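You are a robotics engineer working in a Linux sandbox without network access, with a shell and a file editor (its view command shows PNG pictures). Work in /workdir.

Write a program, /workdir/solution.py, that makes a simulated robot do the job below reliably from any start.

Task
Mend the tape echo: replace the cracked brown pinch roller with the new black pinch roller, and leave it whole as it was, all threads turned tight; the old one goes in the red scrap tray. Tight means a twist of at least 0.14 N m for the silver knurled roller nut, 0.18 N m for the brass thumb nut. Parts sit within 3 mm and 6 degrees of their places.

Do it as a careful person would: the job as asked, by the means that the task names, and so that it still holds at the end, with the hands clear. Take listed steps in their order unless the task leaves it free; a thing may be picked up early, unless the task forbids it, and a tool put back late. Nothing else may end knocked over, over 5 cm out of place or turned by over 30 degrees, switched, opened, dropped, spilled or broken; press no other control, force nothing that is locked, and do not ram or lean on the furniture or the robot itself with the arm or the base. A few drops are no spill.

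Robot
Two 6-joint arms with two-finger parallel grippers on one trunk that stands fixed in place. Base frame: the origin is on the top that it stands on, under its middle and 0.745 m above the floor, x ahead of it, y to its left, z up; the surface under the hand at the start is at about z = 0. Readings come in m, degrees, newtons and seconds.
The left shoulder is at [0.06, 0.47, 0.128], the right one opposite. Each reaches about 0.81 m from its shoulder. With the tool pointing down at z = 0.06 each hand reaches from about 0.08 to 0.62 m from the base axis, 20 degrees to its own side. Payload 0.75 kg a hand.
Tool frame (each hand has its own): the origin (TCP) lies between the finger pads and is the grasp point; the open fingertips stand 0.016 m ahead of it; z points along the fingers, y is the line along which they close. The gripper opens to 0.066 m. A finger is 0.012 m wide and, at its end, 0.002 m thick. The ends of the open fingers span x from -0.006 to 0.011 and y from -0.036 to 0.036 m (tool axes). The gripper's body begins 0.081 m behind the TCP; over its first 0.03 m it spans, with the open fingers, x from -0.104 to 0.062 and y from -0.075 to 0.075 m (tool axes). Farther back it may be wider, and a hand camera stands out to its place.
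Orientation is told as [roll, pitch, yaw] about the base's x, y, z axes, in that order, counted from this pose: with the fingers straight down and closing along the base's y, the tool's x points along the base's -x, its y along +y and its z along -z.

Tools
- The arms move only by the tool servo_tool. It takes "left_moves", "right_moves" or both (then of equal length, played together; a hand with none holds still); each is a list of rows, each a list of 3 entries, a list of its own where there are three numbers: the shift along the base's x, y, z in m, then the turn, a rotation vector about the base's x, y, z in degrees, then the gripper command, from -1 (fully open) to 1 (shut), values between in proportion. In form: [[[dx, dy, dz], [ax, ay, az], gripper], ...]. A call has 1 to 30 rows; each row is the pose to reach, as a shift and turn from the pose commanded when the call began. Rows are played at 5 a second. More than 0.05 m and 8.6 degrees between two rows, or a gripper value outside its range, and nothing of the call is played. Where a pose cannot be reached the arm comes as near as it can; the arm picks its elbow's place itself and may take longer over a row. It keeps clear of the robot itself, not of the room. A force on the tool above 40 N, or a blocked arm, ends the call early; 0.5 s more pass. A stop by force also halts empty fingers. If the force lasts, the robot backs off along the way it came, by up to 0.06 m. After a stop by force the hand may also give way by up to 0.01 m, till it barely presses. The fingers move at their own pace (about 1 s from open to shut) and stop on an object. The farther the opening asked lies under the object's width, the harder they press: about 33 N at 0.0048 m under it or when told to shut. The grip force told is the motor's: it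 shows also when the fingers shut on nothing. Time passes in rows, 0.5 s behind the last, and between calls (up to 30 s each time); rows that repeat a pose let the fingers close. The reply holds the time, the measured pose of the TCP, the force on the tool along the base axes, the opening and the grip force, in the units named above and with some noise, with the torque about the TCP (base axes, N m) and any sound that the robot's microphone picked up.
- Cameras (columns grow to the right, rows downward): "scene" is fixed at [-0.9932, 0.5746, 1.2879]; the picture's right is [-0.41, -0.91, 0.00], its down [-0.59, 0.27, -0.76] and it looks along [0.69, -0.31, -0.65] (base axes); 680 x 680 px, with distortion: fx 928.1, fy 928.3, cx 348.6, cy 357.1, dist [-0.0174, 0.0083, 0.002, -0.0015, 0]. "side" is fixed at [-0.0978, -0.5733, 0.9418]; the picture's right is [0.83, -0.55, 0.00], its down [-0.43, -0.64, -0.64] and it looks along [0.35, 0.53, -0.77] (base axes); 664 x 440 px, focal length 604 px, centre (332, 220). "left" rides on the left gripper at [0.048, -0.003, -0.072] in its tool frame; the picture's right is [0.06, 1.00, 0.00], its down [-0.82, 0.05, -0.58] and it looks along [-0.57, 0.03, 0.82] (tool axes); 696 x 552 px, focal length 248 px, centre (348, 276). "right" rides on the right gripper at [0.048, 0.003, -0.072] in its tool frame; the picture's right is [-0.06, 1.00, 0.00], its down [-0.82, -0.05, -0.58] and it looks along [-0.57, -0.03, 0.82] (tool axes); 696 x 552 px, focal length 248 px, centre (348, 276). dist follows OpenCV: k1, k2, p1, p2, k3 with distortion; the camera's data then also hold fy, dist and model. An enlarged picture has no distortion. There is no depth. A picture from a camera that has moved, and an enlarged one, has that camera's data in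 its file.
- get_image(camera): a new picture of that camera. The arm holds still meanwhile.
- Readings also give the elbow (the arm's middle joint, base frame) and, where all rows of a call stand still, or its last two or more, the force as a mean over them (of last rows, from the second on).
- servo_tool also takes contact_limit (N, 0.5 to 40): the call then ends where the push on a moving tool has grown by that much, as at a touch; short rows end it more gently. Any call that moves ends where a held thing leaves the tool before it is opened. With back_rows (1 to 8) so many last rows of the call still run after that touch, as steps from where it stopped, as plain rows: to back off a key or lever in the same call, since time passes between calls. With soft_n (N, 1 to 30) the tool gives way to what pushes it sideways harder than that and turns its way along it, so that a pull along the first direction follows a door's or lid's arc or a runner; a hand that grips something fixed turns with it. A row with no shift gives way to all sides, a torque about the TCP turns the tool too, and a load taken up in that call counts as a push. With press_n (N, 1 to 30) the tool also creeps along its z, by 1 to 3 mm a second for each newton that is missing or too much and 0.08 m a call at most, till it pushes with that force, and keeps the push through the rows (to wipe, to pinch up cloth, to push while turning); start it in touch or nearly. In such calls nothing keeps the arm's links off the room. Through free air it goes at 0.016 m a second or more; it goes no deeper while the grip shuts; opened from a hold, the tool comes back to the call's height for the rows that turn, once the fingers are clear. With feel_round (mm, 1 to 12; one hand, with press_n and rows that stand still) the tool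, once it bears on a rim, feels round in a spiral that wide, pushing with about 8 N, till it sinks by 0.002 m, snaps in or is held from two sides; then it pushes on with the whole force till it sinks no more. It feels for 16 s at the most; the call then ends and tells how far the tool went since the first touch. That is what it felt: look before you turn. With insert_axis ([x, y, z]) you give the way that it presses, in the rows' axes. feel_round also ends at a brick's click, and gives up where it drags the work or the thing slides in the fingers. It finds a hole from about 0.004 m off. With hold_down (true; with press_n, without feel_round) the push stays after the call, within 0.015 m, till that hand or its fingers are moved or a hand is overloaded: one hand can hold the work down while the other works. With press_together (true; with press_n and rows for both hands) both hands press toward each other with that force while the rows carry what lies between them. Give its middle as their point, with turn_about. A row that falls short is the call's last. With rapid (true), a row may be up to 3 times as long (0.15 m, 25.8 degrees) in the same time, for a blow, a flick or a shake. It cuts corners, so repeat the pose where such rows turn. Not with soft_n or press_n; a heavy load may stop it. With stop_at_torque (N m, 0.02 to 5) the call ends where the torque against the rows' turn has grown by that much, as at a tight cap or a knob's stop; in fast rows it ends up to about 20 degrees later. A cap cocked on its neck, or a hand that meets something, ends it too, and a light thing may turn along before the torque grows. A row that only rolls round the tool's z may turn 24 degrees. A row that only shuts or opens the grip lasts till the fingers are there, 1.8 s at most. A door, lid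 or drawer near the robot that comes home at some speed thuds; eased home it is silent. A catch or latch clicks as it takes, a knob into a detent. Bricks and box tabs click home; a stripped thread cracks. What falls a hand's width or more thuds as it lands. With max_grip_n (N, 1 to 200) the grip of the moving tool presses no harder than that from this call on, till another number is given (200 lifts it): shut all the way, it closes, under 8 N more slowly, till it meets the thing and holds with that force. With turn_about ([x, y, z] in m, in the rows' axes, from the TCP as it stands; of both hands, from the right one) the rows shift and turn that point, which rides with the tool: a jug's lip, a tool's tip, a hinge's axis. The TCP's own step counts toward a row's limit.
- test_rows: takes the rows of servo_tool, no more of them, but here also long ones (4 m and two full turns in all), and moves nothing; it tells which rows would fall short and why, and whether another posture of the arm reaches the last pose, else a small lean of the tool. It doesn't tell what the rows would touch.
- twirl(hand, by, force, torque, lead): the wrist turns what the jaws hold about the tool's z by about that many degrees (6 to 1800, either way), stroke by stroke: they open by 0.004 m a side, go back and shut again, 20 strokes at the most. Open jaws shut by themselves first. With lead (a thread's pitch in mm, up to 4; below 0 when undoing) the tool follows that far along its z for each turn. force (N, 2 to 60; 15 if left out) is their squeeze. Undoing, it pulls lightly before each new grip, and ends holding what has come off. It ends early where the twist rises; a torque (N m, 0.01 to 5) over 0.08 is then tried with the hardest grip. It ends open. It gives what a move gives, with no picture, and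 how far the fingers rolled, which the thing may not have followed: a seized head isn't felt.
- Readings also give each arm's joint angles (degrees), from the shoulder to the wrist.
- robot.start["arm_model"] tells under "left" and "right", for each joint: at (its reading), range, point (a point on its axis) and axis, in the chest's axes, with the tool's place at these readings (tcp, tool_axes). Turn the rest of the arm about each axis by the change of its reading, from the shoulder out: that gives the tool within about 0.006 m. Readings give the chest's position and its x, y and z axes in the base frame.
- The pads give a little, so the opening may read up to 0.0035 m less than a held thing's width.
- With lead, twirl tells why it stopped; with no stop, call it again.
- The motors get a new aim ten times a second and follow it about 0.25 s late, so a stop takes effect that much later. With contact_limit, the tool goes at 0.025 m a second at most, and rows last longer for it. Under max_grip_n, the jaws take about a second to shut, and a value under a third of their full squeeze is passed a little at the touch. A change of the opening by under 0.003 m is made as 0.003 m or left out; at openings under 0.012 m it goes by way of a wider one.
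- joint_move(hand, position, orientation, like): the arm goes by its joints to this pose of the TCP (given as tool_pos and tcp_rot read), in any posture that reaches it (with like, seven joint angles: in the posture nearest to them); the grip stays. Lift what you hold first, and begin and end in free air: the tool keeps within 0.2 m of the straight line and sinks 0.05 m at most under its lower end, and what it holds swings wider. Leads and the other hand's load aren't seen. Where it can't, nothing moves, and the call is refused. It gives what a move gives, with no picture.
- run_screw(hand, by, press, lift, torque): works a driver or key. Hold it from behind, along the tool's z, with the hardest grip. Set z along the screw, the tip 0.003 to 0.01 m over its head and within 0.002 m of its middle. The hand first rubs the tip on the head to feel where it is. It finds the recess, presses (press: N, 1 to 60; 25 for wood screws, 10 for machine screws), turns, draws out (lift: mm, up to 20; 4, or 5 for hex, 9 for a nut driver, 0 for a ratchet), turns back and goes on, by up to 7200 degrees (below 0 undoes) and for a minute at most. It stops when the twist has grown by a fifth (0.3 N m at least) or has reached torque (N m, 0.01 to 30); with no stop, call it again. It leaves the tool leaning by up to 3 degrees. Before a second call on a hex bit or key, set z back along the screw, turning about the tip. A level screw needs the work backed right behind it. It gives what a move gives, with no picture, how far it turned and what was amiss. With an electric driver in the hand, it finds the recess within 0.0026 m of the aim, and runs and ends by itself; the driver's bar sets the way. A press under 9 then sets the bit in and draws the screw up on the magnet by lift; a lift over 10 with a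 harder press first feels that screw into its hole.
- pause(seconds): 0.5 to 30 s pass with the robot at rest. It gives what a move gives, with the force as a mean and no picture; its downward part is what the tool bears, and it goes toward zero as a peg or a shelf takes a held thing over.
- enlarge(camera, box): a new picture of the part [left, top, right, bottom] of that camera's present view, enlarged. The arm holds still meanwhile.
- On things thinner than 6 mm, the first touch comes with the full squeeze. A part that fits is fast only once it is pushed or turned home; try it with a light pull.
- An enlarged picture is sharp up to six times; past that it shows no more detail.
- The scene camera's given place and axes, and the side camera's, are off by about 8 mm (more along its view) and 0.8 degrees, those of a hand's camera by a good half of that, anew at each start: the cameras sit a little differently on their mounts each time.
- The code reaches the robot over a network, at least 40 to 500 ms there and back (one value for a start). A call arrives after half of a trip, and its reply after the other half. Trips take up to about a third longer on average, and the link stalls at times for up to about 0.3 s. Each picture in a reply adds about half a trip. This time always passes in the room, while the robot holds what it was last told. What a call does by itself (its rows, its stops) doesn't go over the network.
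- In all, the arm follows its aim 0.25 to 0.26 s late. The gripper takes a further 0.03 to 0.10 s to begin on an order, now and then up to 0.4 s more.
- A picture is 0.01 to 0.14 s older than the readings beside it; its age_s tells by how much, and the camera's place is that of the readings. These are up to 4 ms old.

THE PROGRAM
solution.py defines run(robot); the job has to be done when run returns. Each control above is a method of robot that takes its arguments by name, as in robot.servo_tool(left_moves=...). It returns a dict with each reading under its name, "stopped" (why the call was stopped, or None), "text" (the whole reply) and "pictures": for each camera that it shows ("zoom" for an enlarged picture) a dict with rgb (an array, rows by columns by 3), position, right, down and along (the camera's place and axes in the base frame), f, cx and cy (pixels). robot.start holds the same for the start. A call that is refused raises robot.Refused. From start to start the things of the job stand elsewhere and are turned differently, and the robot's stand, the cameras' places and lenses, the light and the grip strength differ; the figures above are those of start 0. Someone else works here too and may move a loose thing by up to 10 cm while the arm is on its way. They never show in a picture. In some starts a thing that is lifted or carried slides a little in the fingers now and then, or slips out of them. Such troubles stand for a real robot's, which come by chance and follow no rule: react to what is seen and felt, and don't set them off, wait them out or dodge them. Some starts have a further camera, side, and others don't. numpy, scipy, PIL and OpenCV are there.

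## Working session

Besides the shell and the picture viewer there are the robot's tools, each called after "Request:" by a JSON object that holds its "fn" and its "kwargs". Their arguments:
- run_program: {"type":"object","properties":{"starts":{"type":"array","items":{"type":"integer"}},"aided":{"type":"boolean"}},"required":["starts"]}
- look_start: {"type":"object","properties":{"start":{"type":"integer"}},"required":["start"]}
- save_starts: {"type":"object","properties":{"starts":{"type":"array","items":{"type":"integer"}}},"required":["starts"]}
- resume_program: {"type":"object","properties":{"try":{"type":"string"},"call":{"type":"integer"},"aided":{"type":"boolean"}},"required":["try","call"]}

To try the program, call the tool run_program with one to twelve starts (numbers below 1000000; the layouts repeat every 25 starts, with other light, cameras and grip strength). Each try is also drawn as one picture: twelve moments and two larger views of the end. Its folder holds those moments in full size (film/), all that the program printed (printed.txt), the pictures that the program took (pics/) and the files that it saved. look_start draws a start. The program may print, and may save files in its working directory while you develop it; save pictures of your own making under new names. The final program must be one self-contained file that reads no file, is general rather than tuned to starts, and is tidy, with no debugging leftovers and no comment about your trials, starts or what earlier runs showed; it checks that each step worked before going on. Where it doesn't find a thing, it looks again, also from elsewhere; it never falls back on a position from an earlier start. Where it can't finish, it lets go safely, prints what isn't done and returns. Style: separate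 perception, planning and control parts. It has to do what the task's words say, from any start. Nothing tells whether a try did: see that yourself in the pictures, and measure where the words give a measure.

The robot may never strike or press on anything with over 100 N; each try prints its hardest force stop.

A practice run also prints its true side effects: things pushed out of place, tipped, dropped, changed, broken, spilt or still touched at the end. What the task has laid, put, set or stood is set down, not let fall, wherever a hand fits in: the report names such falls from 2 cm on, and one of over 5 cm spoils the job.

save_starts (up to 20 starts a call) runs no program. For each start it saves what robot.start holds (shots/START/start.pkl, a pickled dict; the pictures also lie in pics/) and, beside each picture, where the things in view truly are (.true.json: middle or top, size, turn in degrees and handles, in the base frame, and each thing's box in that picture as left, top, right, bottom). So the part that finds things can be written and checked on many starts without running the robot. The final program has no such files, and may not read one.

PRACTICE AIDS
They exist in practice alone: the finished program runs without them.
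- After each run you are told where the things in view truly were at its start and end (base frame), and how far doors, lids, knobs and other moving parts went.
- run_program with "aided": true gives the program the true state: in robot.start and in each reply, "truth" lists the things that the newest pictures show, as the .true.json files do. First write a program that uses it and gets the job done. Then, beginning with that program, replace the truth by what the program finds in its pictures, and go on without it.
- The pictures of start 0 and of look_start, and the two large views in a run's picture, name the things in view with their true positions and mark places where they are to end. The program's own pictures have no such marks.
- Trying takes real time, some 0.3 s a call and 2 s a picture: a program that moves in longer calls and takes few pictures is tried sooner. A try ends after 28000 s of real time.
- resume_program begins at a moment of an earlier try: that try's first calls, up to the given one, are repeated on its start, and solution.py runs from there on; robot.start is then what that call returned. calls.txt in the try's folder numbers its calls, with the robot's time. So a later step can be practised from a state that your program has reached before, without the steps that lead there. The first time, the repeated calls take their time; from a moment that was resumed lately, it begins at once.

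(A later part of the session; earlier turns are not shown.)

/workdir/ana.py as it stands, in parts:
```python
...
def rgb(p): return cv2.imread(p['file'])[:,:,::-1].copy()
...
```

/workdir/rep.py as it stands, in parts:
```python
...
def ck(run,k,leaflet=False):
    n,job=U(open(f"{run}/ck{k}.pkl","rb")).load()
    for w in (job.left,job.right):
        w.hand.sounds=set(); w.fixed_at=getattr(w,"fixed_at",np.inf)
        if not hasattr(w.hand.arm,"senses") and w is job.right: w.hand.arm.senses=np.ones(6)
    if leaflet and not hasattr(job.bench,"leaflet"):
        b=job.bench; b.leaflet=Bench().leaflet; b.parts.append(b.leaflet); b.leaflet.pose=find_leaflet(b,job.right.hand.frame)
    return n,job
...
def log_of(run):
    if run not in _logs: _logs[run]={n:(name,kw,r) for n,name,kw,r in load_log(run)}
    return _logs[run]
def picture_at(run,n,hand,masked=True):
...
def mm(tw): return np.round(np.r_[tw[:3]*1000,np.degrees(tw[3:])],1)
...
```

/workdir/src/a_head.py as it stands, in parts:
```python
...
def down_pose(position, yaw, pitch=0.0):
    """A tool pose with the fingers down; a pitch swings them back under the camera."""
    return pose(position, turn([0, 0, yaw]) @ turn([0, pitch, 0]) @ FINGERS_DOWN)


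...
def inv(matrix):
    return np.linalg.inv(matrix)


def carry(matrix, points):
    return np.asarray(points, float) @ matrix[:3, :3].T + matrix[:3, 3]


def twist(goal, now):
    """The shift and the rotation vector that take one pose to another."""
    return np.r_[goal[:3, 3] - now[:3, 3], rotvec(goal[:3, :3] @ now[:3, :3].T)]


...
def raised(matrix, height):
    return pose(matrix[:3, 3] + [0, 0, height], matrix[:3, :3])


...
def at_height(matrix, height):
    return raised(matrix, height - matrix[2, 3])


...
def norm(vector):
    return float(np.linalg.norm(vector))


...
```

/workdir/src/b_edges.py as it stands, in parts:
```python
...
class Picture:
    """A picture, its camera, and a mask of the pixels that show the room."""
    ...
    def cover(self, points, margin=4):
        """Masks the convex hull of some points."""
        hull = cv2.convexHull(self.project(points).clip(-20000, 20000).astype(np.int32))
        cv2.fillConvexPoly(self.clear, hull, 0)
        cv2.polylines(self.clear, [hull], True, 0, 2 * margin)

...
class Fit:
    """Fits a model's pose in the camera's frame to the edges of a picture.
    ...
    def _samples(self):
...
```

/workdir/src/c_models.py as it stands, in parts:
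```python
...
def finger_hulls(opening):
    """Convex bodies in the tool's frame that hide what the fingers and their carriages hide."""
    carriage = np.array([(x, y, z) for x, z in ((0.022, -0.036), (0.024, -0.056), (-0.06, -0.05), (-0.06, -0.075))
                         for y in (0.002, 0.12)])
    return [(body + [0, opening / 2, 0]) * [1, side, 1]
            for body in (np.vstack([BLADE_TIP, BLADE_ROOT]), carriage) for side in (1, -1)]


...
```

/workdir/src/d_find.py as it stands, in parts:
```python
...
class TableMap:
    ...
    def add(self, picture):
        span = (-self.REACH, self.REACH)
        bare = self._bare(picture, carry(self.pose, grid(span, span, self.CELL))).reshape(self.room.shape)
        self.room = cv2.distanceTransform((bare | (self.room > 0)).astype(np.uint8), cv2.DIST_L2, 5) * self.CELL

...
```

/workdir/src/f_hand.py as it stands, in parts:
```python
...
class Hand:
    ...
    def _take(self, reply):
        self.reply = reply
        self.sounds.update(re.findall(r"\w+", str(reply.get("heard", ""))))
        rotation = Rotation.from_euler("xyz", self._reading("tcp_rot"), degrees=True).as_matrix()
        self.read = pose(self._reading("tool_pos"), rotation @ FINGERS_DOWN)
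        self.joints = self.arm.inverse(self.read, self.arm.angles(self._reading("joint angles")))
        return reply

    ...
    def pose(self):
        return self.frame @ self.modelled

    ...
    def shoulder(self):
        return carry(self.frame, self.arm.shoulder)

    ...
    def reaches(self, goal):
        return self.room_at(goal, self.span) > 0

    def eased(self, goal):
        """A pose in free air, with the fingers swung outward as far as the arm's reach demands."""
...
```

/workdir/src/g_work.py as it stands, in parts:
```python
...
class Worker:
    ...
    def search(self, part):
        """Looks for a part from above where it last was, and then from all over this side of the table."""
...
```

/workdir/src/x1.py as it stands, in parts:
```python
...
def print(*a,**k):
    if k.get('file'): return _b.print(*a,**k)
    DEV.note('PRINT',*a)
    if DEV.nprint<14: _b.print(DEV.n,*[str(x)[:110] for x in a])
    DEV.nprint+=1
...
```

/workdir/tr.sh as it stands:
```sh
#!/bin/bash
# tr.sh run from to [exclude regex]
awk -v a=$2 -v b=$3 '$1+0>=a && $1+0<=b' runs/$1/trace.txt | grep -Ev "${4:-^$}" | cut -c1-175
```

View /workdir/v.png

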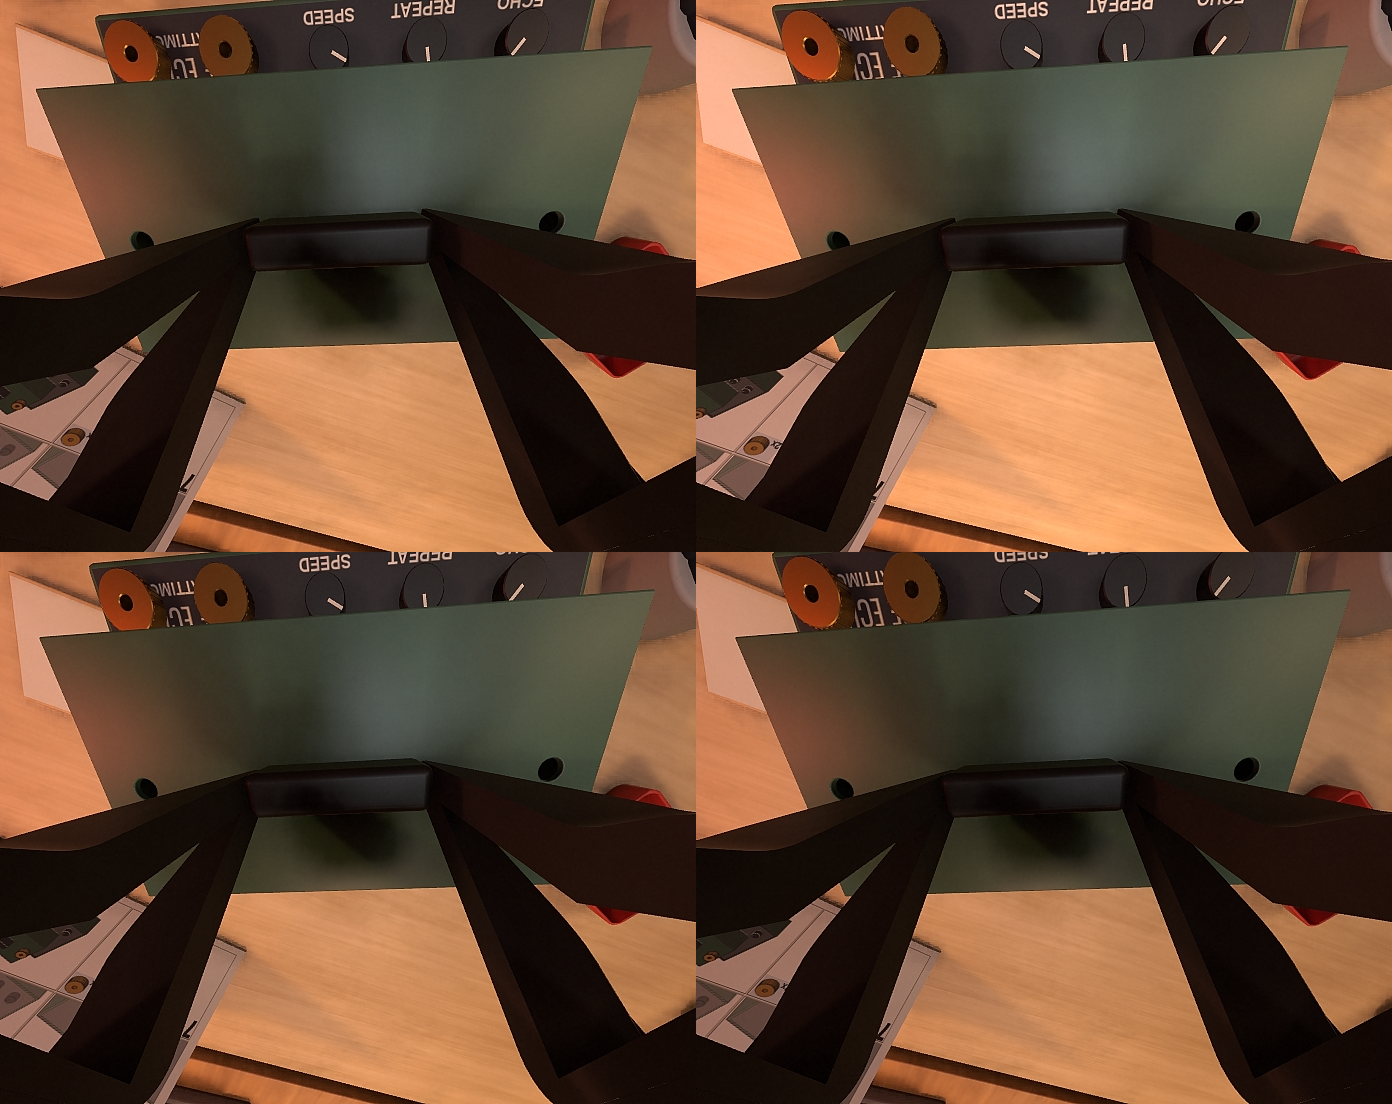

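```bash
cd /workdir && cat > t80.py <<'E'
from rep import *
run='runs/034_start68'
n,job=ck(run,14)
h=job.right.hand
ims=[]
for k in (741,753,763,790):
    pic=picture_at(run,k,h,masked=False)
    ims.append(pic.rgb[:,:,::-1])
cv2.imwrite('v.png',np.vstack([np.hstack(ims[:2]),np.hstack(ims[2:])]))
E
python3 t80.py; ./tr.sh 034_start68 738 760 | head -60
```

```text
738 1444s  grip r (185.5 -2.1 72.5 y0 l14.8) F[0, 0, 0] Mz-0.01 w55.5 g33
738 1444s  >slip_on 
740 1452s   travel 2 (5.2 0.0 171.4 y0 l14.8) miss 6.9
741 1452s   fit_in lid [0.5 -0.5 -0.0 0.0 -0.7 -0.4] m14 s0.13 d1.1
741 1452s   fit_in lid [-3.7 -6.9 -7.7 -7.6 0.6 3.5] m19 s0.17 d0.6
741 1452s   fit_in lid [1.8 3.8 -6.8 19.7 -18.8 -8.5] m43 s0.41 d3.6
741 1452s   see_load held (-13.7 0.2 72.3 y0 l14.8)
741 1452s   fit_in deck [0.0 -0.3 0.7 -0.1 0.1 -0.0] m9 s1.00 d2.7
741 1452s   fit_in deck [1.4 -0.0 1.0 -0.2 -0.1 -0.0] m12 s1.00 d8.4
746 1463s   settle 5 [-6.7 0.4 -8.3 -0.9 1.7 0.7]
747 1463s   fit_in lid [-2.6 0.9 0.0 0.8 1.4 2.0] m32 s0.29 d0.4
747 1463s   fit_in lid [-2.9 -1.0 -4.0 -1.5 -4.0 0.6] m28 s0.25 d0.6
747 1463s   fit_in lid [0.3 -1.0 -5.8 20.0 -20.5 -9.1] m52 s0.50 d1.2
747 1463s   see_load held (-13.7 0.2 72.3 y0 l14.8)
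747 1463s   fit_in deck [0.0 -0.4 0.9 -0.2 0.1 0.0] m8 s1.00 d2.7
747 1463s   fit_in deck [-0.0 -0.7 1.2 -0.2 -0.0 -0.2] m8 s1.00 d12.6
752 1472s   settle 5 [-6.2 0.5 -8.1 -0.9 1.6 0.6]
753 1472s   fit_in lid [-2.2 -0.8 0.0 0.2 1.3 1.7] m28 s0.25 d0.5
753 1472s   fit_in lid [-3.1 1.4 -1.5 -0.9 -2.2 0.8] m33 s0.29 d0.4
753 1472s   fit_in lid [-1.0 0.2 -15.2 -1.2 -19.3 0.7] m55 s0.50 d0.6
753 1472s   see_load held (-13.7 0.2 72.3 y0 l14.8)
753 1472s   fit_in deck [-0.0 -0.4 0.9 -0.2 0.1 -0.0] m0 s0.00 d3.5
753 1472s   fit_in deck [-0.0 -0.6 1.3 -0.2 -0.1 -0.2] m0 s0.00 d17.3
758 1481s  PRINT Setback: the lid slipped out of the fingers
759 1482s  grip r (8.0 0.1 167.4 y0 l13.9) F[0, 0, 2] Mz0.02 w64.8 g0
760 1485s  >search lid
```

View /workdir/v.png

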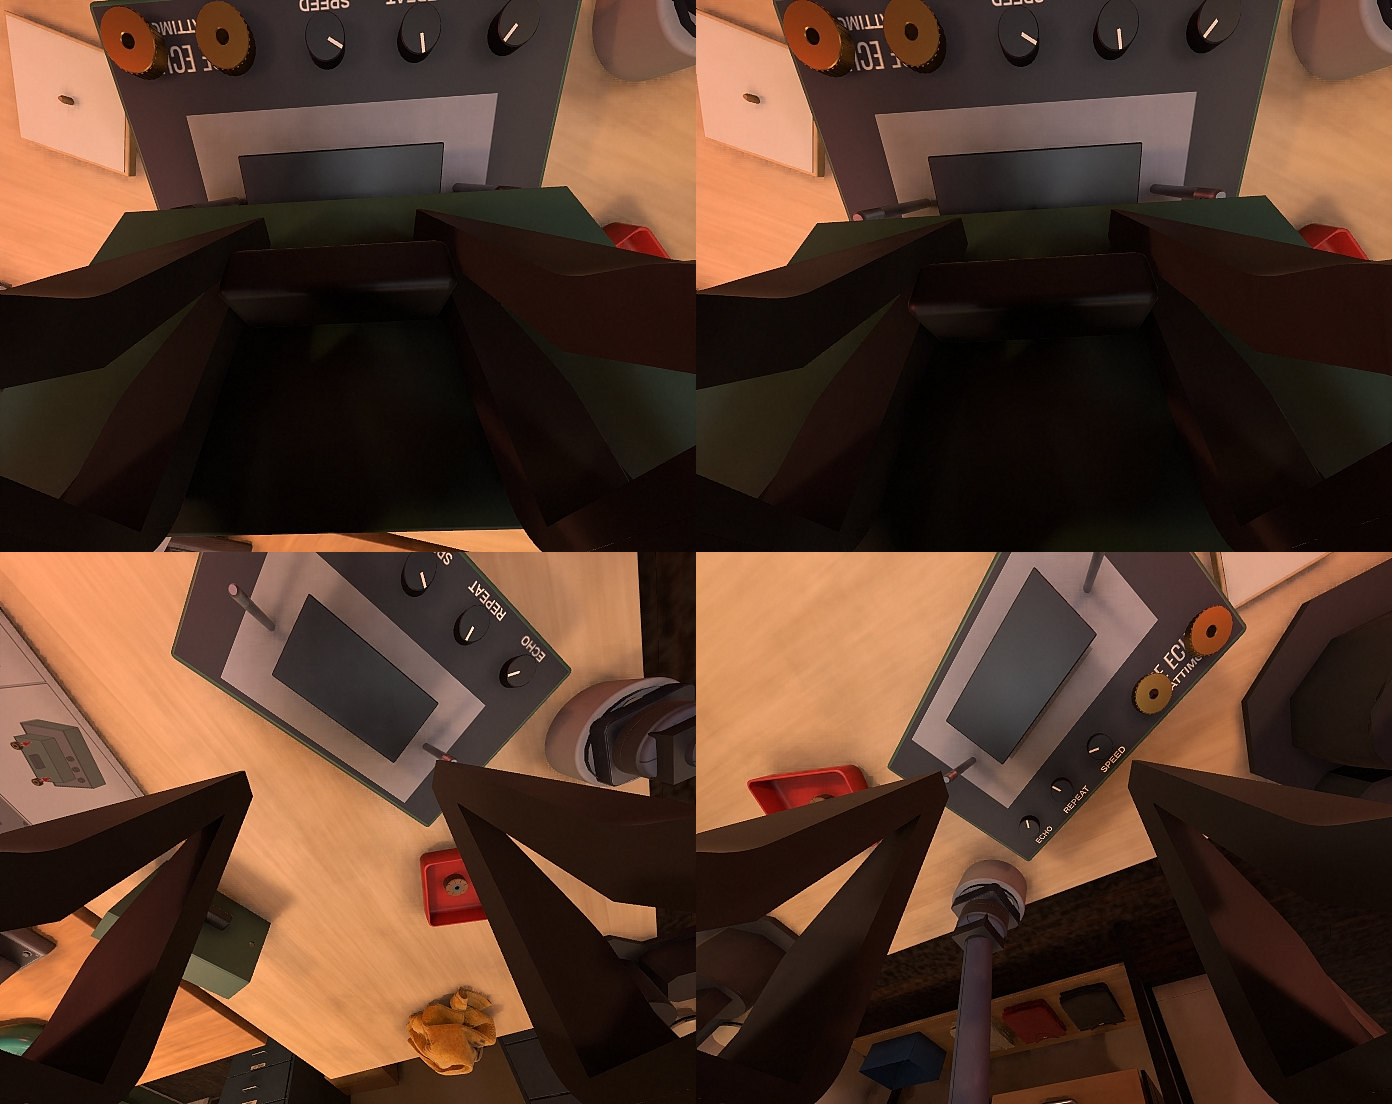

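```bash
cd /workdir && cat > t81.py <<'E'
from rep import *
run='runs/034_start68'
n,job=ck(run,14)
h=job.right.hand
L=log_of(run)
for rng in (range(702,706),range(738,760)):
  for k in rng:
    if k not in L: continue
    name,kw,r=L[k]
    if 'right_tool_pos' not in r: continue
    h._take(r)
    print(k,name,len(kw.get('right_moves',[])),np.round(h.position*1000,1),np.round(h.force,0),r['right_moment'],r['right_gripper_width'],r['right_grasp_force'],r['stopped'],r.get('heard'))
E
python3 t81.py
```

```text
702 servo_tool 4 [186.4   0.   73. ] [-1. -1. -1.] [0.0, -0.05, 0.0] 0.066 0.0 None None
703 servo_tool 4 [187.1   1.4  72.8] [2. 1. 0.] [0.13, 0.0, 0.01] 0.066 0.0 None None
704 servo_tool 4 [186.7   1.   72.9] [-3. -2. -1.] [0.13, -0.1, -0.03] 0.066 0.0 None None
705 servo_tool 1 [186.8   1.   73.1] [ 1.  0. -1.] [-0.04, -0.03, 0.02] 0.0555 33.1 None None
738 servo_tool 1 [186.6  -1.3  72.2] [ 0. -0. -0.] [0.0, -0.02, -0.01] 0.0555 32.8 None None
739 servo_tool 16 [187.2  -1.9 216.4] [-7. -3. -5.] [0.12, -0.08, 0.03] 0.0555 32.8 None None
740 servo_tool 13 [ 12.1  -0.1 176.4] [10.  2. 12.] [0.0, -0.15, 0.01] 0.0518 31.9 None None
742 servo_tool 5 [ 13.9  -0.  174.4] [12.  4. 21.] [-0.18, 0.02, 0.0] 0.0518 31.1 None None
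743 servo_tool 5 [ 14.3   0.3 173.4] [13.  5. 20.] [-0.2, -0.01, 0.03] 0.0518 30.7 None None
744 servo_tool 5 [ 14.3   0.2 173.4] [13.  2. 20.] [0.23, 0.1, -0.01] 0.0518 30.5 None None
745 servo_tool 5 [ 12.3   0.1 171.5] [ 7. -1. 11.] [0.43, -0.04, -0.07] 0.0512 28.4 None None
746 servo_tool 4 [ 12.2   0.2 171.4] [ 9.  1. 16.] [0.03, 0.05, -0.02] 0.0512 28.7 None None
748 servo_tool 4 [ 12.2   0.2 171.4] [ 7.  2. 12.] [-0.02, -0.22, -0.02] 0.0512 28.4 None None
749 servo_tool 4 [ 12.2   0.1 171.3] [ 9.  3. 12.] [0.05, -0.01, -0.02] 0.0512 28.7 None None
750 servo_tool 4 [ 12.1   0.1 171.3] [ 8.  2. 12.] [0.13, 0.0, -0.07] 0.0512 28.8 None None
751 servo_tool 4 [ 11.8   0.  171.3] [ 7.  0. 12.] [0.12, 0.01, -0.07] 0.0512 28.7 None None
752 servo_tool 4 [ 11.8   0.  171.2] [11.  3. 15.] [-0.11, 0.0, 0.01] 0.0512 28.7 None None
754 servo_tool 4 [ 11.8   0.  171.2] [11.  3. 15.] [-0.06, 0.01, -0.03] 0.0512 28.8 None None
755 servo_tool 4 [ 11.8  -0.1 171.1] [ 9.  2. 14.] [-0.08, 0.07, -0.01] 0.0512 28.9 None None
756 servo_tool 4 [ 11.6  -0.2 171.1] [ 9.  2. 14.] [-0.04, 0.01, -0.01] 0.0512 28.2 None None
757 servo_tool 4 [ 11.6  -0.2 171. ] [ 8.  0. 12.] [0.13, -0.02, -0.04] 0.0512 28.2 None None
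758 servo_tool 4 [ 11.7  -0.2 171. ] [ 8.  1. 14.] [-0.03, 0.02, -0.01] 0.0508 28.1 None None
759 servo_tool 1 [  9.   1. 167.] [1. 0. 1.] [0.14, -0.1, 0.02] 0.0648 0.2 None None
```

```bash
cd /workdir && cat > t82.py <<'E'
import re,glob,numpy as np
for f in sorted(glob.glob('runs/0[23][0-9]_*/trace.txt')):
    if not re.search('027|030|034',f): continue
    prev=None; step=''
    for l in open(f):
        if '=====' in l: step=l.split('=====')[1].strip()
        if ' grip ' in l: prev=None
        m=re.search(r'see_load held \((\S+) (\S+) (\S+) y(\S+) l(\S+)\)',l)
        if m:
            v=np.array([float(x) for x in m.groups()])
            if prev is not None and (np.abs(v-prev)[:3].max()>1.8 or abs(v-prev)[4]>3): print(f.split('/')[1],l.split()[0],step,prev,v)
            prev=v
E
python3 t82.py | cut -c1-170; grep -H "slipped\|left the tool" runs/0{27,30,34}_*/trace.txt | cut -c1-140
```

```text
027_start10 531 12 fit the silver roller nut [-0.6  0.  18.1 -0.   0. ] [ 1.1  0.3 18.   0.   6.4]
027_start10 553 12 fit the silver roller nut [ 0.8 -0.3 18.1 -0.   6.2] [-0.4  0.1 18.2 -0.   0. ]
027_start10 674 13 fit the head cover [-0.3  0.3 42.5 90.   1. ] [-3.5 -1.7 42.4 91.   3.7]
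027_start10 680 13 fit the head cover [-3.5 -1.7 42.4 91.   3.7] [-6.9 -2.9 42.  92.   9. ]
027_start10 686 13 fit the head cover [-6.9 -2.9 42.  92.   9. ] [-1.1 -1.1 42.5 90.   1.7]
027_start10 710 13 fit the head cover [-0.8 -1.8 42.5 91.   0.5] [-3.3 -2.6 42.4 92.   3.3]
027_start10 716 13 fit the head cover [-3.3 -2.6 42.4 92.   3.3] [-7.4 -1.4 41.9 92.   9.5]
027_start10 722 13 fit the head cover [-7.4 -1.4 41.9 92.   9.5] [-3.5 -0.5 42.4 90.   4.6]
027_start19 1378 16 fit the left brass thumb nut [ 1.2  0.1 14.9 -0.   0. ] [ 0.1  0.1 14.8 -0.   5.2]
027_start19 1734 16 fit the left brass thumb nut [-0.3  0.2 17.6 -0.   0. ] [-1.3  0.1 17.6  0.   5.2]
027_start25 600 13 fit the head cover [-1.2 -0.5 41.7 90.   1.8] [-0.7 -2.5 41.5 90.   3.4]
027_start8 231 6 take off the head cover [ 0.9  0.2 43.3 90.   1. ] [ 6.4 -0.9 42.9 89.   8. ]
030_start26 755 15 fit the right brass thumb nut [ 0.7  0.2 17.3 -0.   0. ] [ 0.2  0.1 19.3 -0.   0. ]
030_start26 846 16 fit the left brass thumb nut [-0.8  0.7 17.5 -0.   0. ] [-1.1  0.1 19.4 -0.   0. ]
030_start28 583 13 fit the head cover [-0.2 -0.6 42.6 90.   0.8] [ 1.7 -0.6 42.6 90.   3.4]
030_start28 932 16 fit the left brass thumb nut [ 1.6 -0.  17.9 -0.   0. ] [-0.9  0.2 13.2 -0.  17.9]
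030_start37 216 6 take off the head cover [-0.2  2.4 41.7 90.   3.6] [-0.4  0.1 42.3 90.   0.1]
034_start50 479 12 fit the silver roller nut [ 0.9  0.  18.1 -0.   0. ] [ 0.5 -0.2 21.  -0.   0. ]
034_start69 654 14 fit the lid [-12.8  -0.3  72.    0.   13.9] [-14.   -0.2  77.    0.   13.8]
034_start69 660 14 fit the lid [-14.   -0.2  77.    0.   13.8] [-14.6  -0.3  80.    0.   13.7]
034_start69 770 16 fit the left brass thumb nut [ 0.7  0.1 16.8 -0.   0. ] [ 0.6  0.1 18.7 -0.   0. ]
runs/027_start10/trace.txt:755 1303s   <servo_tool> STOP stopped in row 7 (right hand): the held thing left the tool; the commanded pose is 
runs/027_start10/trace.txt:755 1303s  PRINT Setback: the lid slipped out of the fingers
runs/027_start11/trace.txt:972 1603s   <servo_tool> STOP stopped in row 13 (right hand): the held thing left the tool; the commanded pose is
runs/027_start15/trace.txt:614 1206s  <servo_tool> STOP stopped in row 4 (right hand): the held thing left the tool; the commanded pose is n
runs/027_start15/trace.txt:614 1206s  PRINT Setback: the right brass thumb nut slipped out of the fingers
runs/030_start35/trace.txt:618 1246s   <servo_tool> STOP stopped in row 8 (right hand): the held thing left the tool; the commanded pose is 
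runs/030_start35/trace.txt:618 1246s  PRINT Setback: the right brass thumb nut slipped out of the fingers
runs/030_start37/trace.txt:698 1268s    <servo_tool> STOP stopped in row 1 (right hand): the held thing left the tool; the commanded pose is
runs/030_start37/trace.txt:698 1268s  PRINT Setback: stopped in row 1 (right hand): the held thing left the tool; the commanded pose is now 
runs/034_start58/trace.txt:751 1568s   <servo_tool> STOP stopped in row 6 (right hand): the held thing left the tool; the commanded pose is 
runs/034_start58/trace.txt:751 1568s  PRINT Setback: the left brass thumb nut slipped out of the fingers
runs/034_start63/trace.txt:103 236s   <servo_tool> STOP stopped in row 9 (right hand): the held thing left the tool; the commanded pose is n
runs/034_start63/trace.txt:103 236s  PRINT Setback: stopped in row 9 (right hand): the held thing left the tool; the commanded pose is now t
runs/034_start68/trace.txt:758 1481s  PRINT Setback: the lid slipped out of the fingers
```

```bash
cd /workdir && cat > t83.py <<'E'
from rep import *
import glob
# visible deck samples with the lid held, by pitch, for each start's mount
rows=[]
for run in sorted(glob.glob('runs/03[04]_*')):
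    try: n,job=ck(run,14)
    except Exception as e: continue
    h=job.right.hand; b=job.bench; lid=b.lid; lid.pose=None
    L=log_of(run); k=max(k for k in L if k<n and 'right' in L[k][2].get('pictures',{}))
    p=L[k][2]['pictures']['right']
    out=[]
    for pitch,up,back in [(p_,0.02,0) for p_ in (6,8,10,12,14,16)]+[(12,0.09,0),(12,0.09,0.03),(12,0.09,0.06),(0,0.09,0.06),(-23,0.09,.06)]:
        pic=Picture(dict(p,rgb=np.zeros((552,696,3),np.uint8)))
        grip=down_pose((0,0,lid.height+0.012),0,np.radians(pitch))@pose((-0.003,0,-0.008))
        place=pose((back,0,0))@raised(lid.home,up); tool=place@grip
        pic.camera=tool@h.mount
        for hull in finger_hulls(0.0555): pic.cover(carry(tool,hull))
        pic.cover(carry(place,lid.hull()))
        f=Fit(pic,b.deck_model,inv(pic.camera),[1]*6)
        out.append(len(f._samples()[0]))
    print(run[5:],mm(twist(h.mount,h.told_mount))[:3],'f%.0f'%p['f'],out)
E
python3 t83.py
```

```text
030_start26 [ 4.1  1.5 -3.8] f248 [17, 28, 47, 64, 82, 82, 78, 126, 122, 86, 9]
030_start27 [ 3.7 -0.1  2.7] f248 [17, 20, 37, 56, 75, 84, 79, 75, 121, 83, 5]
030_start28 [-1.2 -2.4 -1.3] f248 [12, 13, 20, 38, 58, 77, 77, 53, 111, 65, 1]
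030_start29 [-3.2  5.3 -4.2] f248 [13, 14, 21, 41, 60, 80, 75, 57, 108, 67, 1]
030_start30 [-4.   4.2  2. ] f248 [9, 11, 11, 27, 44, 62, 75, 43, 106, 47, 0]
030_start31 [-4.3  0.7  1. ] f248 [9, 11, 11, 27, 45, 62, 73, 44, 104, 47, 0]
030_start34 [ 7.7  2.1 -1. ] f248 [30, 48, 66, 85, 85, 85, 82, 145, 134, 96, 16]
030_start35 [ 2.2 -3.1 -0.8] f248 [14, 20, 37, 56, 74, 82, 79, 74, 119, 80, 5]
030_start37 [-0.1  3.9  0. ] f248 [14, 15, 30, 47, 66, 81, 77, 64, 114, 76, 2]
030_start39 [ 1.7  1.7 -3.4] f248 [16, 27, 43, 61, 77, 82, 79, 77, 120, 81, 7]
030_start41 [ 0.9 -4.8 -1.2] f248 [13, 15, 28, 45, 63, 80, 77, 60, 115, 77, 2]
034_start50 [ 3.4  4.1 -1.1] f248 [17, 28, 47, 65, 83, 83, 79, 124, 122, 86, 8]
034_start53 [ 5.  -4.  -2.4] f248 [26, 40, 57, 71, 86, 84, 81, 136, 128, 91, 12]
034_start56 [-5.5  0.5  4.5] f248 [8, 8, 10, 19, 37, 53, 73, 34, 99, 34, 0]
034_start57 [2.5 4.6 4.2] f248 [16, 21, 37, 56, 74, 83, 79, 74, 121, 80, 4]
034_start58 [ 7.6  1.6 -4.2] f248 [32, 48, 64, 82, 84, 84, 83, 144, 134, 95, 18]
034_start60 [ 1.4  3.4 -4.4] f248 [13, 19, 36, 53, 73, 80, 78, 69, 117, 79, 5]
034_start61 [ 1.4 -0.4  0.6] f248 [13, 15, 28, 46, 65, 82, 77, 62, 114, 77, 2]
034_start65 [ 0.2  3.5 -3.5] f248 [14, 16, 33, 49, 68, 80, 77, 67, 115, 72, 3]
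034_start67 [-1.3  0.7  4.9] f248 [12, 12, 15, 33, 51, 72, 76, 49, 111, 58, 1]
034_start68 [-8.4  2.4  5.9] f248 [5, 6, 5, 7, 12, 33, 71, 13, 67, 17, 0]
034_start69 [ 0.6 -0.2 -1.7] f248 [13, 14, 32, 48, 67, 80, 77, 67, 114, 75, 3]
```

```bash
cd /workdir && sed -i 's/for p_ in (6,8,10,12,14,16)\]+.*/for p_ in (14,16,17,18,20,22,24)]+[(17,0.09,0),(17,0.09,0.02),(17,0.09,0.03),(17,0.09,0.04),(0,0.09,0.03),(-23,0.09,.03)]:/' t83.py && python3 t83.py
```

```text
030_start26 [ 4.1  1.5 -3.8] f248 [82, 82, 81, 80, 79, 78, 76, 75, 84, 88, 95, 107, 7]
030_start27 [ 3.7 -0.1  2.7] f248 [75, 84, 83, 82, 83, 81, 80, 74, 84, 89, 94, 91, 5]
030_start28 [-1.2 -2.4 -1.3] f248 [58, 77, 82, 79, 79, 77, 76, 71, 81, 85, 91, 75, 0]
030_start29 [-3.2  5.3 -4.2] f248 [60, 80, 81, 81, 79, 79, 77, 69, 79, 85, 89, 71, 0]
030_start30 [-4.   4.2  2. ] f248 [44, 62, 72, 77, 76, 76, 74, 69, 79, 83, 82, 65, 0]
030_start31 [-4.3  0.7  1. ] f248 [45, 62, 72, 76, 74, 74, 72, 69, 78, 82, 84, 65, 0]
030_start34 [ 7.7  2.1 -1. ] f248 [85, 85, 83, 83, 81, 81, 78, 77, 86, 92, 144, 141, 15]
030_start35 [ 2.2 -3.1 -0.8] f248 [74, 82, 80, 80, 78, 78, 75, 73, 83, 88, 91, 81, 5]
030_start37 [-0.1  3.9  0. ] f248 [66, 81, 81, 81, 79, 78, 78, 71, 81, 87, 91, 75, 2]
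030_start39 [ 1.7  1.7 -3.4] f248 [77, 82, 80, 79, 77, 76, 73, 73, 82, 87, 91, 81, 7]
030_start41 [ 0.9 -4.8 -1.2] f248 [63, 80, 81, 81, 79, 79, 78, 73, 83, 87, 93, 76, 4]
034_start50 [ 3.4  4.1 -1.1] f248 [83, 83, 82, 81, 80, 78, 77, 75, 83, 87, 94, 107, 7]
034_start53 [ 5.  -4.  -2.4] f248 [86, 84, 84, 83, 83, 81, 81, 75, 85, 91, 142, 137, 12]
034_start56 [-5.5  0.5  4.5] f248 [37, 53, 62, 71, 74, 72, 72, 67, 75, 82, 71, 64, 0]
034_start57 [2.5 4.6 4.2] f248 [74, 83, 81, 81, 80, 79, 77, 73, 83, 89, 93, 81, 6]
034_start58 [ 7.6  1.6 -4.2] f248 [84, 84, 82, 82, 81, 80, 78, 77, 85, 91, 143, 143, 15]
034_start60 [ 1.4  3.4 -4.4] f248 [73, 80, 80, 80, 78, 78, 75, 73, 82, 85, 90, 77, 5]
034_start61 [ 1.4 -0.4  0.6] f248 [65, 82, 81, 81, 79, 79, 77, 73, 83, 87, 93, 75, 3]
034_start65 [ 0.2  3.5 -3.5] f248 [68, 80, 80, 78, 78, 76, 76, 71, 80, 85, 89, 76, 4]
034_start67 [-1.3  0.7  4.9] f248 [51, 72, 81, 79, 79, 77, 77, 71, 81, 85, 89, 69, 0]
034_start68 [-8.4  2.4  5.9] f248 [12, 33, 42, 53, 72, 72, 71, 0, 74, 79, 49, 53, 0]
034_start69 [ 0.6 -0.2 -1.7] f248 [67, 80, 80, 80, 78, 76, 76, 71, 80, 86, 90, 76, 3]
```

```bash
cd /workdir && for r in runs/034_*; do echo $r; awk '/===== 14/,/===== 15/' $r/trace.txt | grep -E "lower_to|line_up|PRINT|find_play" | cut -c1-100 | head -8; done 2>/dev/null | head -90
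```

```text
runs/034_start50
657 1133s   line_up 21 load (-0.2 -0.3 90.0 y-0 l0.6)
661 1139s   lower_to 82.5: load (0.4 -1.4 82.4 y0 l1.5)
667 1148s   lower_to 70.0: load (1.0 1.0 71.2 y0 l1.0)
671 1151s  find_play (0.9 1.0 70.0 y-0 l0.0)
runs/034_start53
599 1259s   line_up 14 load (-0.0 0.1 90.1 y0 l0.1)
604 1268s   lower_to 82.5: load (-1.1 -1.3 82.0 y0 l1.6)
607 1274s   lower_to 70.0: load (-0.1 -0.7 71.4 y0 l1.3)
611 1278s  find_play (0.6 0.8 70.0 y0 l0.0)
runs/034_start56
583 1057s   line_up 7 load (-0.3 -0.3 90.1 y-0 l0.3)
586 1062s   lower_to 82.5: load (-0.9 -0.2 83.2 y0 l1.1)
588 1066s   lower_to 70.0: load (-0.0 0.2 69.7 y0 l0.8)
592 1069s  find_play (1.0 -0.5 70.0 y0 l0.0)
runs/034_start57
648 1210s   line_up 15 load (0.0 -0.1 89.8 y0 l0.1)
653 1218s   lower_to 82.5: load (-1.0 -0.3 82.7 y0 l1.1)
655 1222s   lower_to 70.0: load (0.4 0.2 70.2 y-0 l0.7)
659 1225s  find_play (1.0 0.6 70.0 y-0 l0.0)
runs/034_start58
637 1341s   line_up 20 load (0.4 0.3 89.6 y-0 l0.3)
640 1347s   lower_to 82.5: load (-1.0 -1.1 82.9 y-0 l0.9)
642 1351s   lower_to 70.0: load (-1.4 -1.0 69.3 y0 l0.8)
646 1355s  find_play (-1.1 -1.1 70.0 y-0 l0.0)
runs/034_start60
608 1031s   line_up 9 load (-0.5 -0.3 90.0 y0 l0.5)
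611 1036s   lower_to 82.5: load (-1.5 -0.1 82.0 y0 l1.6)
614 1040s   lower_to 70.0: load (0.7 0.8 70.8 y-0 l1.1)
618 1043s  find_play (1.2 1.0 70.0 y0 l0.0)
runs/034_start61
587 1099s   line_up 15 load (0.5 0.1 90.2 y-0 l0.4)
589 1103s   lower_to 82.5: load (-0.3 -0.3 88.3 y0 l0.2)
600 1117s   line_up 11 load (-0.5 0.2 90.0 y0 l0.3)
604 1124s   lower_to 82.5: load (-2.1 -0.0 81.5 y0 l1.6)
606 1127s   lower_to 70.0: load (-1.7 -0.8 70.2 y0 l1.5)
610 1130s  find_play (-0.8 -0.7 70.0 y0 l0.0)
runs/034_start63
runs/034_start65
589 1189s   line_up 8 load (-0.0 0.1 90.7 y-0 l0.1)
593 1196s   lower_to 82.5: load (-0.7 -0.9 83.6 y-0 l1.1)
596 1202s   lower_to 70.0: load (0.9 0.2 70.3 y-0 l0.8)
600 1205s  find_play (1.0 0.2 70.0 y-0 l0.0)
runs/034_start67
601 1082s   line_up 24 load (0.5 -0.5 90.4 y-0 l0.3)
605 1089s   lower_to 82.5: load (0.2 -1.1 82.2 y0 l1.6)
608 1093s   lower_to 70.0: load (0.2 0.0 71.1 y0 l1.4)
612 1097s  find_play (0.9 0.6 70.0 y0 l0.0)
runs/034_start68
600 1173s   line_up 9 load (-0.0 0.0 89.8 y0 l0.1)
600 1173s  PRINT Setback: the tape echo is not where it was
607 1186s   line_up 6 load (180.6 -0.6 11.2 y-0 l0.1)
612 1196s   lower_to -8.0: load (181.8 0.0 -1.7 y-1 l0.6)
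636 1244s   line_up 6 load (0.2 -0.1 90.1 y0 l0.3)
636 1244s  PRINT Setback: the tape echo is not where it was
643 1257s   line_up 6 load (181.2 -0.0 12.9 y-0 l0.4)
649 1268s   lower_to -8.0: load (179.5 0.3 -1.1 y-0 l0.3)
runs/034_start69
666 1098s   line_up 21 load (0.2 0.4 90.8 y0 l0.6)
669 1103s   lower_to 82.5: load (-1.1 0.8 81.3 y0 l0.8)
671 1106s   lower_to 70.0: load (-0.4 1.6 69.9 y0 l0.8)
675 1109s  find_play (0.5 1.2 70.0 y0 l0.0)
```

```bash
cd /workdir && cat > t84.py <<'E'
from rep import *
import glob
seen=set()
for run in sorted(glob.glob('runs/03[04]_*')+glob.glob('runs/027_*')+glob.glob('runs/02[13]_*'))[::-1]:
    lay=int(run.split('start')[1])%25
    if lay in seen: continue
    try: n,job=ck(run,6)
    except Exception as e: continue
    seen.add(lay)
    h=job.right.hand; b=job.bench; lid=b.lid; h.command=-0.68; h.reply['right_gripper_width']=.055
    out=[]
    for pitch in (14,17,20):
        grip=down_pose((0,0,lid.height+0.012),0,np.radians(pitch))@pose((-0.003,0,-0.008))
        o=[]
        for place in (lid.home,lid.pose):
            tool=place@grip
            for z in (tool[2,3]+0.02,0.217,0.23):
                t=at_height(tool,z); e=h.eased(t)
                o.append(int(round(np.degrees(norm(twist(e,t)[3:])))) if h.reaches(e) else -1)
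        out.append(o)
    print(lay,run[5:],np.round(lid.position*1000),'%.2f'%norm(h.shoulder[:2]),out)
E
python3 t84.py | sort -n
```

```text
0 034_start50 [ 170. -386.    1.] 0.47 [[0, 0, 0, 0, 0, 0], [0, 0, 0, 0, 0, 0], [0, 0, 0, 0, 0, 0]]
1 030_start26 [-209.  -61.   -1.] 0.43 [[0, 0, 0, 0, 0, 0], [0, 0, 0, 0, 0, 0], [0, 0, 0, 0, 0, 0]]
2 030_start27 [-210. -434.   -1.] 0.39 [[0, 0, 0, 0, 0, 0], [0, 0, 0, 0, 0, 0], [0, 0, 0, 0, 0, 0]]
3 034_start53 [ 136. -370.   -0.] 0.36 [[0, 0, 0, 0, 0, 0], [0, 0, 0, 0, 0, 0], [0, 0, 0, 0, 0, 0]]
4 030_start29 [-175. -340.   -1.] 0.39 [[0, 0, 0, 0, 0, 0], [0, 0, 0, 0, 0, 0], [0, 0, 0, 0, 0, 0]]
5 030_start30 [   7. -484.   -1.] 0.42 [[0, 0, 0, 0, 0, 0], [0, 0, 0, 0, 0, 0], [0, 0, 0, 0, 0, 0]]
6 034_start56 [ -71. -463.    0.] 0.35 [[0, 0, 0, 0, 0, 0], [0, 0, 0, 0, 0, 0], [0, 0, 0, 0, 0, 0]]
7 034_start57 [-195.   -5.   -0.] 0.40 [[0, 0, 0, 0, 0, 0], [0, 0, 0, 0, 0, 0], [0, 0, 0, 0, 0, 0]]
8 034_start58 [ -65. -412.    0.] 0.38 [[0, 0, 0, 0, 0, 0], [0, 0, 0, 0, 0, 0], [0, 0, 0, 0, 0, 0]]
9 030_start34 [ -78. -447.    0.] 0.44 [[0, 0, 0, 0, 0, 0], [0, 0, 0, 0, 0, 0], [0, 0, 0, 0, 0, 0]]
10 034_start60 [-240.   27.   -2.] 0.38 [[0, 0, 0, 0, 0, 0], [0, 0, 0, 0, 0, 0], [0, 0, 0, 0, 0, 0]]
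11 034_start61 [-191.    1.   -1.] 0.40 [[0, 0, 0, 0, 0, 0], [0, 0, 0, 0, 0, 0], [0, 0, 0, 0, 0, 0]]
12 030_start37 [ 169. -425.    1.] 0.44 [[0, 0, 0, 0, 0, 0], [0, 0, 0, 0, 0, 0], [0, 0, 0, 0, 0, 0]]
13 034_start63 [ 100. -459.    1.] 0.38 [[0, 0, 0, 0, 0, 0], [0, 0, 0, 0, 0, 0], [0, 0, 0, 0, 0, 0]]
14 030_start39 [-201.    3.    0.] 0.41 [[0, 0, 0, 0, 0, 0], [0, 0, 0, 0, 0, 0], [0, 0, 0, 0, 0, 0]]
15 034_start65 [ -89. -431.    0.] 0.46 [[0, 0, 0, 0, 0, 0], [0, 0, 0, 0, 0, 0], [0, 0, 0, 0, 0, 0]]
16 030_start41 [ 181. -361.    2.] 0.42 [[0, 0, 0, 0, 0, 0], [0, 0, 0, 0, 0, 0], [0, 0, 0, 0, 0, 0]]
17 034_start67 [  25. -427.    2.] 0.33 [[0, 0, 0, 0, 0, 0], [0, 0, 0, 0, 0, 0], [0, 0, 0, 0, 0, 0]]
18 034_start68 [182.   0.   1.] 0.35 [[0, 0, 0, 0, 6, 9], [0, 0, 0, 0, 9, 12], [0, 0, 0, 0, 12, 15]]
19 034_start69 [-191. -124.   -2.] 0.44 [[0, 0, 0, 0, 0, 0], [0, 0, 0, 0, 0, 0], [0, 0, 0, 0, 0, 0]]
```

```bash
cd /workdir && cat > t82.py <<'E'
import re,glob,numpy as np
for f in sorted(glob.glob('runs/03[0-9]_*/trace.txt')):
    if not re.search('030|034',f): continue
    step='';out=[];prev=None
    for l in open(f):
        if '=====' in l: step=l.split('=====')[1].split()[0]
        m=re.search(r'see_load held \((\S+) (\S+) (\S+) y(\S+) l(\S+)\)',l)
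        if m:
            z=float(m.group(3))
            if prev is None or prev[0]!=step: out.append('|%s:%.0f'%(step,z)); prev=(step,z)
            elif abs(z-prev[1])>1.5: out.append('>%.0f'%z); prev=(step,z)
    print(f.split('/')[1][9:],''.join(out))
E
python3 t82.py | cut -c1-190; ./tr.sh 027_start10 748 760 nudge; ./tr.sh 034_start58 745 752 nudge; ./tr.sh 027_start15 608 615 nudge; ./tr.sh 030_start35 612 619 nudge
```

```text
26 |3:17|4:19|5:79|6:42|7:19|8:18|9:18|10:18|11:19|12:19|13:43|14:73|15:17>19|16:18>19
27 |3:19|4:19|5:72|6:43|7:19|8:18|9:19>17|10:18|11:17|12:18|13:41|14:73|15:18|16:18
28 |3:20|4:18|5:74|6:42|7:18|8:19|9:18|10:19>17|11:18|12:18|13:43|14:72|15:18|16:18>13
29 |3:20|4:20|5:74|6:42|7:19|8:17|9:18>16|10:19>18|11:18|12:18|13:42|14:73|15:17|16:19>20
30 |3:19|4:18|5:75|6:42|7:20|8:19|9:18|10:17|11:19|12:18|13:42|14:73|15:17|16:19
31 |3:19|4:19|5:72|6:43|7:18|8:18|9:17>19|10:20|11:18|12:18|13:43|14:74|15:19|16:18
34 |3:22|4:18|5:74|6:43|7:17|8:18|9:19|10:18|11:18|12:19|13:41|14:73|15:19|16:17
35 |3:19|4:18|5:76|6:42|7:18|8:18|9:18|10:18|11:18|12:19|13:47|14:72|15:18
37 |3:18|4:19|5:74|6:42|7:19|8:18|9:18|10:19|11:18|12:18|13:42|14:74|15:18|16:18
39 |3:19|4:20|5:73|6:42|7:19|8:19|9:18|10:18|11:18|12:17|13:41|14:74|15:19|16:18
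41 |3:18|4:19|5:73|6:42|7:19|8:19|9:19|10:19|11:18|12:18|13:42|14:74|15:18|16:20
43 |3:18|4:18|5:72|6:43|7:19|8:17|9:18
50 |3:18|4:20|5:72|6:42|7:20|8:19|9:20|10:18|11:18|12:18>21|13:43|14:73|15:18|16:17
53 |3:20|4:18|5:74|6:48|7:19|8:18|9:17>19|10:18>19|11:18|12:17|13:43|14:73|15:18|16:17
56 |3:20|4:19|5:79|6:43|7:19|8:18|9:18|10:19|11:18|12:19|13:42|14:73|15:18|16:18
57 |3:19|4:19|5:74|6:42|7:18|8:18|9:17>19|10:20>18|11:17|12:18|13:42|14:73|15:19|16:17
58 |3:19|4:19|5:78|6:42|7:19|8:18|9:19|10:19|11:19|12:18|13:41|14:76|15:18|16:18
60 |3:19|4:18|5:74|6:50|7:18|8:19|9:18|10:17|11:19|12:17|13:41|14:74|15:17|16:18
61 |3:19|4:18|5:72|6:43|7:19|8:17|9:19|10:18|11:18|12:19|13:42|14:73|15:17|16:18
63 |3:16|4:18|5:73|6:43|7:19|8:18|9:18>21>20>18
65 |3:18|4:19|5:74|6:42|7:20|8:18|9:18|10:18|11:18|12:17|13:41|14:73|15:18|16:18
67 |3:19|4:19|5:74|6:43|7:19|8:19|9:18>21|10:18|11:19|12:17|13:43|14:73|15:18|16:18
68 |3:20|4:19|5:73|6:42|7:19|8:18|9:18|10:18|11:18|12:18|13:41|14:74
69 |3:16|4:19|5:73|6:42|7:18|8:18|9:18|10:19>17|11:18|12:19|13:42|14:72>77>80|15:19|16:17>19
748 1291s   fit_in lid [-0.2 0.2 0.3 0.0 -1.3 -0.1] m123 s0.99 d0.2
748 1291s   _note lid (-282.6 73.7 -3.2 y-46 l0.0)
749 1293s   settle 1 [-0.0 0.5 -0.1 0.0 -0.0 0.1]
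752 1298s   advance 3 of 25.2 left -1.5 r (-277.9 67.9 68.6 y-46 l13.6) F[0, 1, -1] Mz0.05 w65.9 g0
753 1300s   settle 1 [-0.1 0.5 -1.0 -0.1 -0.3 -0.2]
754 1301s  grip r (-278.8 69.9 71.9 y-46 l14.3) F[0, -2, 0] Mz0.07 w55.4 g31
754 1301s  >slip_on 
755 1303s   <servo_tool> STOP stopped in row 7 (right hand): the held thing left the tool; the commanded pose is now the measured one 
755 1303s  PRINT Setback: the lid slipped out of the fingers
756 1304s  grip r (-278.1 69.5 143.7 y-46 l14.1) F[0, 0, 0] Mz0.00 w21.8 g0
757 1306s  >search lid
760 1315s   travel 3 (-262.9 19.6 234.9 y103 l13.3) miss 1.9
745 1557s   advance 2 of 14.5 left 0.4 r (-79.3 -58.8 88.4 y7 l0.2) F[1, -1, 0] Mz0.00 w39.6 g0
746 1558s   settle 1 [0.4 0.2 -0.5 0.2 -0.0 0.1]
747 1560s  grip r (-80.8 -60.5 88.5 y7 l0.4) F[0, 0, 0] Mz0.02 w25.7 g33
749 1564s  travel 2 (-80.8 -60.5 108.5 y7 l0.4) miss 1.3
750 1564s  fit_in left brass thumb nut [-0.2 -0.2 0.0 -0.0 1.1 0.0] m60 s0.95 d0.2
750 1564s  see_load held (-0.7 0.2 18.5 y-0 l0.0)
750 1564s  fit_in deck [-0.1 -0.2 -0.1 -0.1 -0.0 0.1] m96 s0.97 d0.4
750 1564s  >start_thread left brass thumb nut
751 1568s   <servo_tool> STOP stopped in row 6 (right hand): the held thing left the tool; the commanded pose is now the measured one 
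751 1568s  PRINT Setback: the left brass thumb nut slipped out of the fingers
752 1569s  grip r (-83.1 -59.7 166.6 y7 l0.6) F[0, -1, -1] Mz0.07 w13.9 g0
608 1195s   fit_in deck [0.1 -0.3 -0.2 0.1 -0.2 -0.1] m63 s1.00 d0.2
608 1195s   fit_in right brass thumb nut [0.1 -0.1 -0.2 -0.0 -1.7 -0.0] m76 s0.94 d0.4
608 1195s   _note right brass thumb nut (-85.1 -108.7 70.0 y35 l0.0)
610 1199s   settle 2 [-0.2 -0.3 -1.5 0.2 0.3 -0.0]
612 1203s   advance 2 of 15.5 left -1.0 r (-85.3 -108.9 87.0 y45 l0.4) F[0, -1, -1] Mz0.00 w40.0 g0
613 1204s  grip r (-85.2 -108.8 87.3 y45 l0.4) F[0, -1, -1] Mz0.00 w26.2 g33
614 1206s  <servo_tool> STOP stopped in row 4 (right hand): the held thing left the tool; the commanded pose is now the measured one 
614 1206s  PRINT Setback: the right brass thumb nut slipped out of the fingers
615 1207s  grip r (-84.6 -107.9 97.9 y45 l0.4) F[-1, -2, 0] Mz0.01 w14.0 g0
613 1238s   advance 2 of 14.6 left -0.2 r (-86.6 -114.4 87.8 y66 l0.5) F[0, 0, 0] Mz-0.01 w40.0 g0
614 1240s  grip r (-86.4 -114.5 87.9 y66 l0.4) F[1, 0, 0] Mz-0.01 w26.4 g33
616 1243s  travel 2 (-86.4 -114.5 107.9 y66 l0.4) miss 0.2
617 1243s  fit_in right brass thumb nut [-0.2 -0.4 -0.0 1.2 1.5 0.0] m58 s0.89 d0.2
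617 1243s  see_load held (0.2 -0.3 17.9 y-0 l0.0)
617 1243s  fit_in deck [-0.2 0.0 0.3 -0.1 -0.0 0.1] m178 s0.99 d0.3
617 1243s  >start_thread right brass thumb nut
618 1246s   <servo_tool> STOP stopped in row 8 (right hand): the held thing left the tool; the commanded pose is now the measured one 
618 1246s  PRINT Setback: the right brass thumb nut slipped out of the fingers
619 1248s  grip r (-86.5 -114.1 165.5 y66 l0.6) F[0, -1, 0] Mz-0.01 w14.1 g0
```

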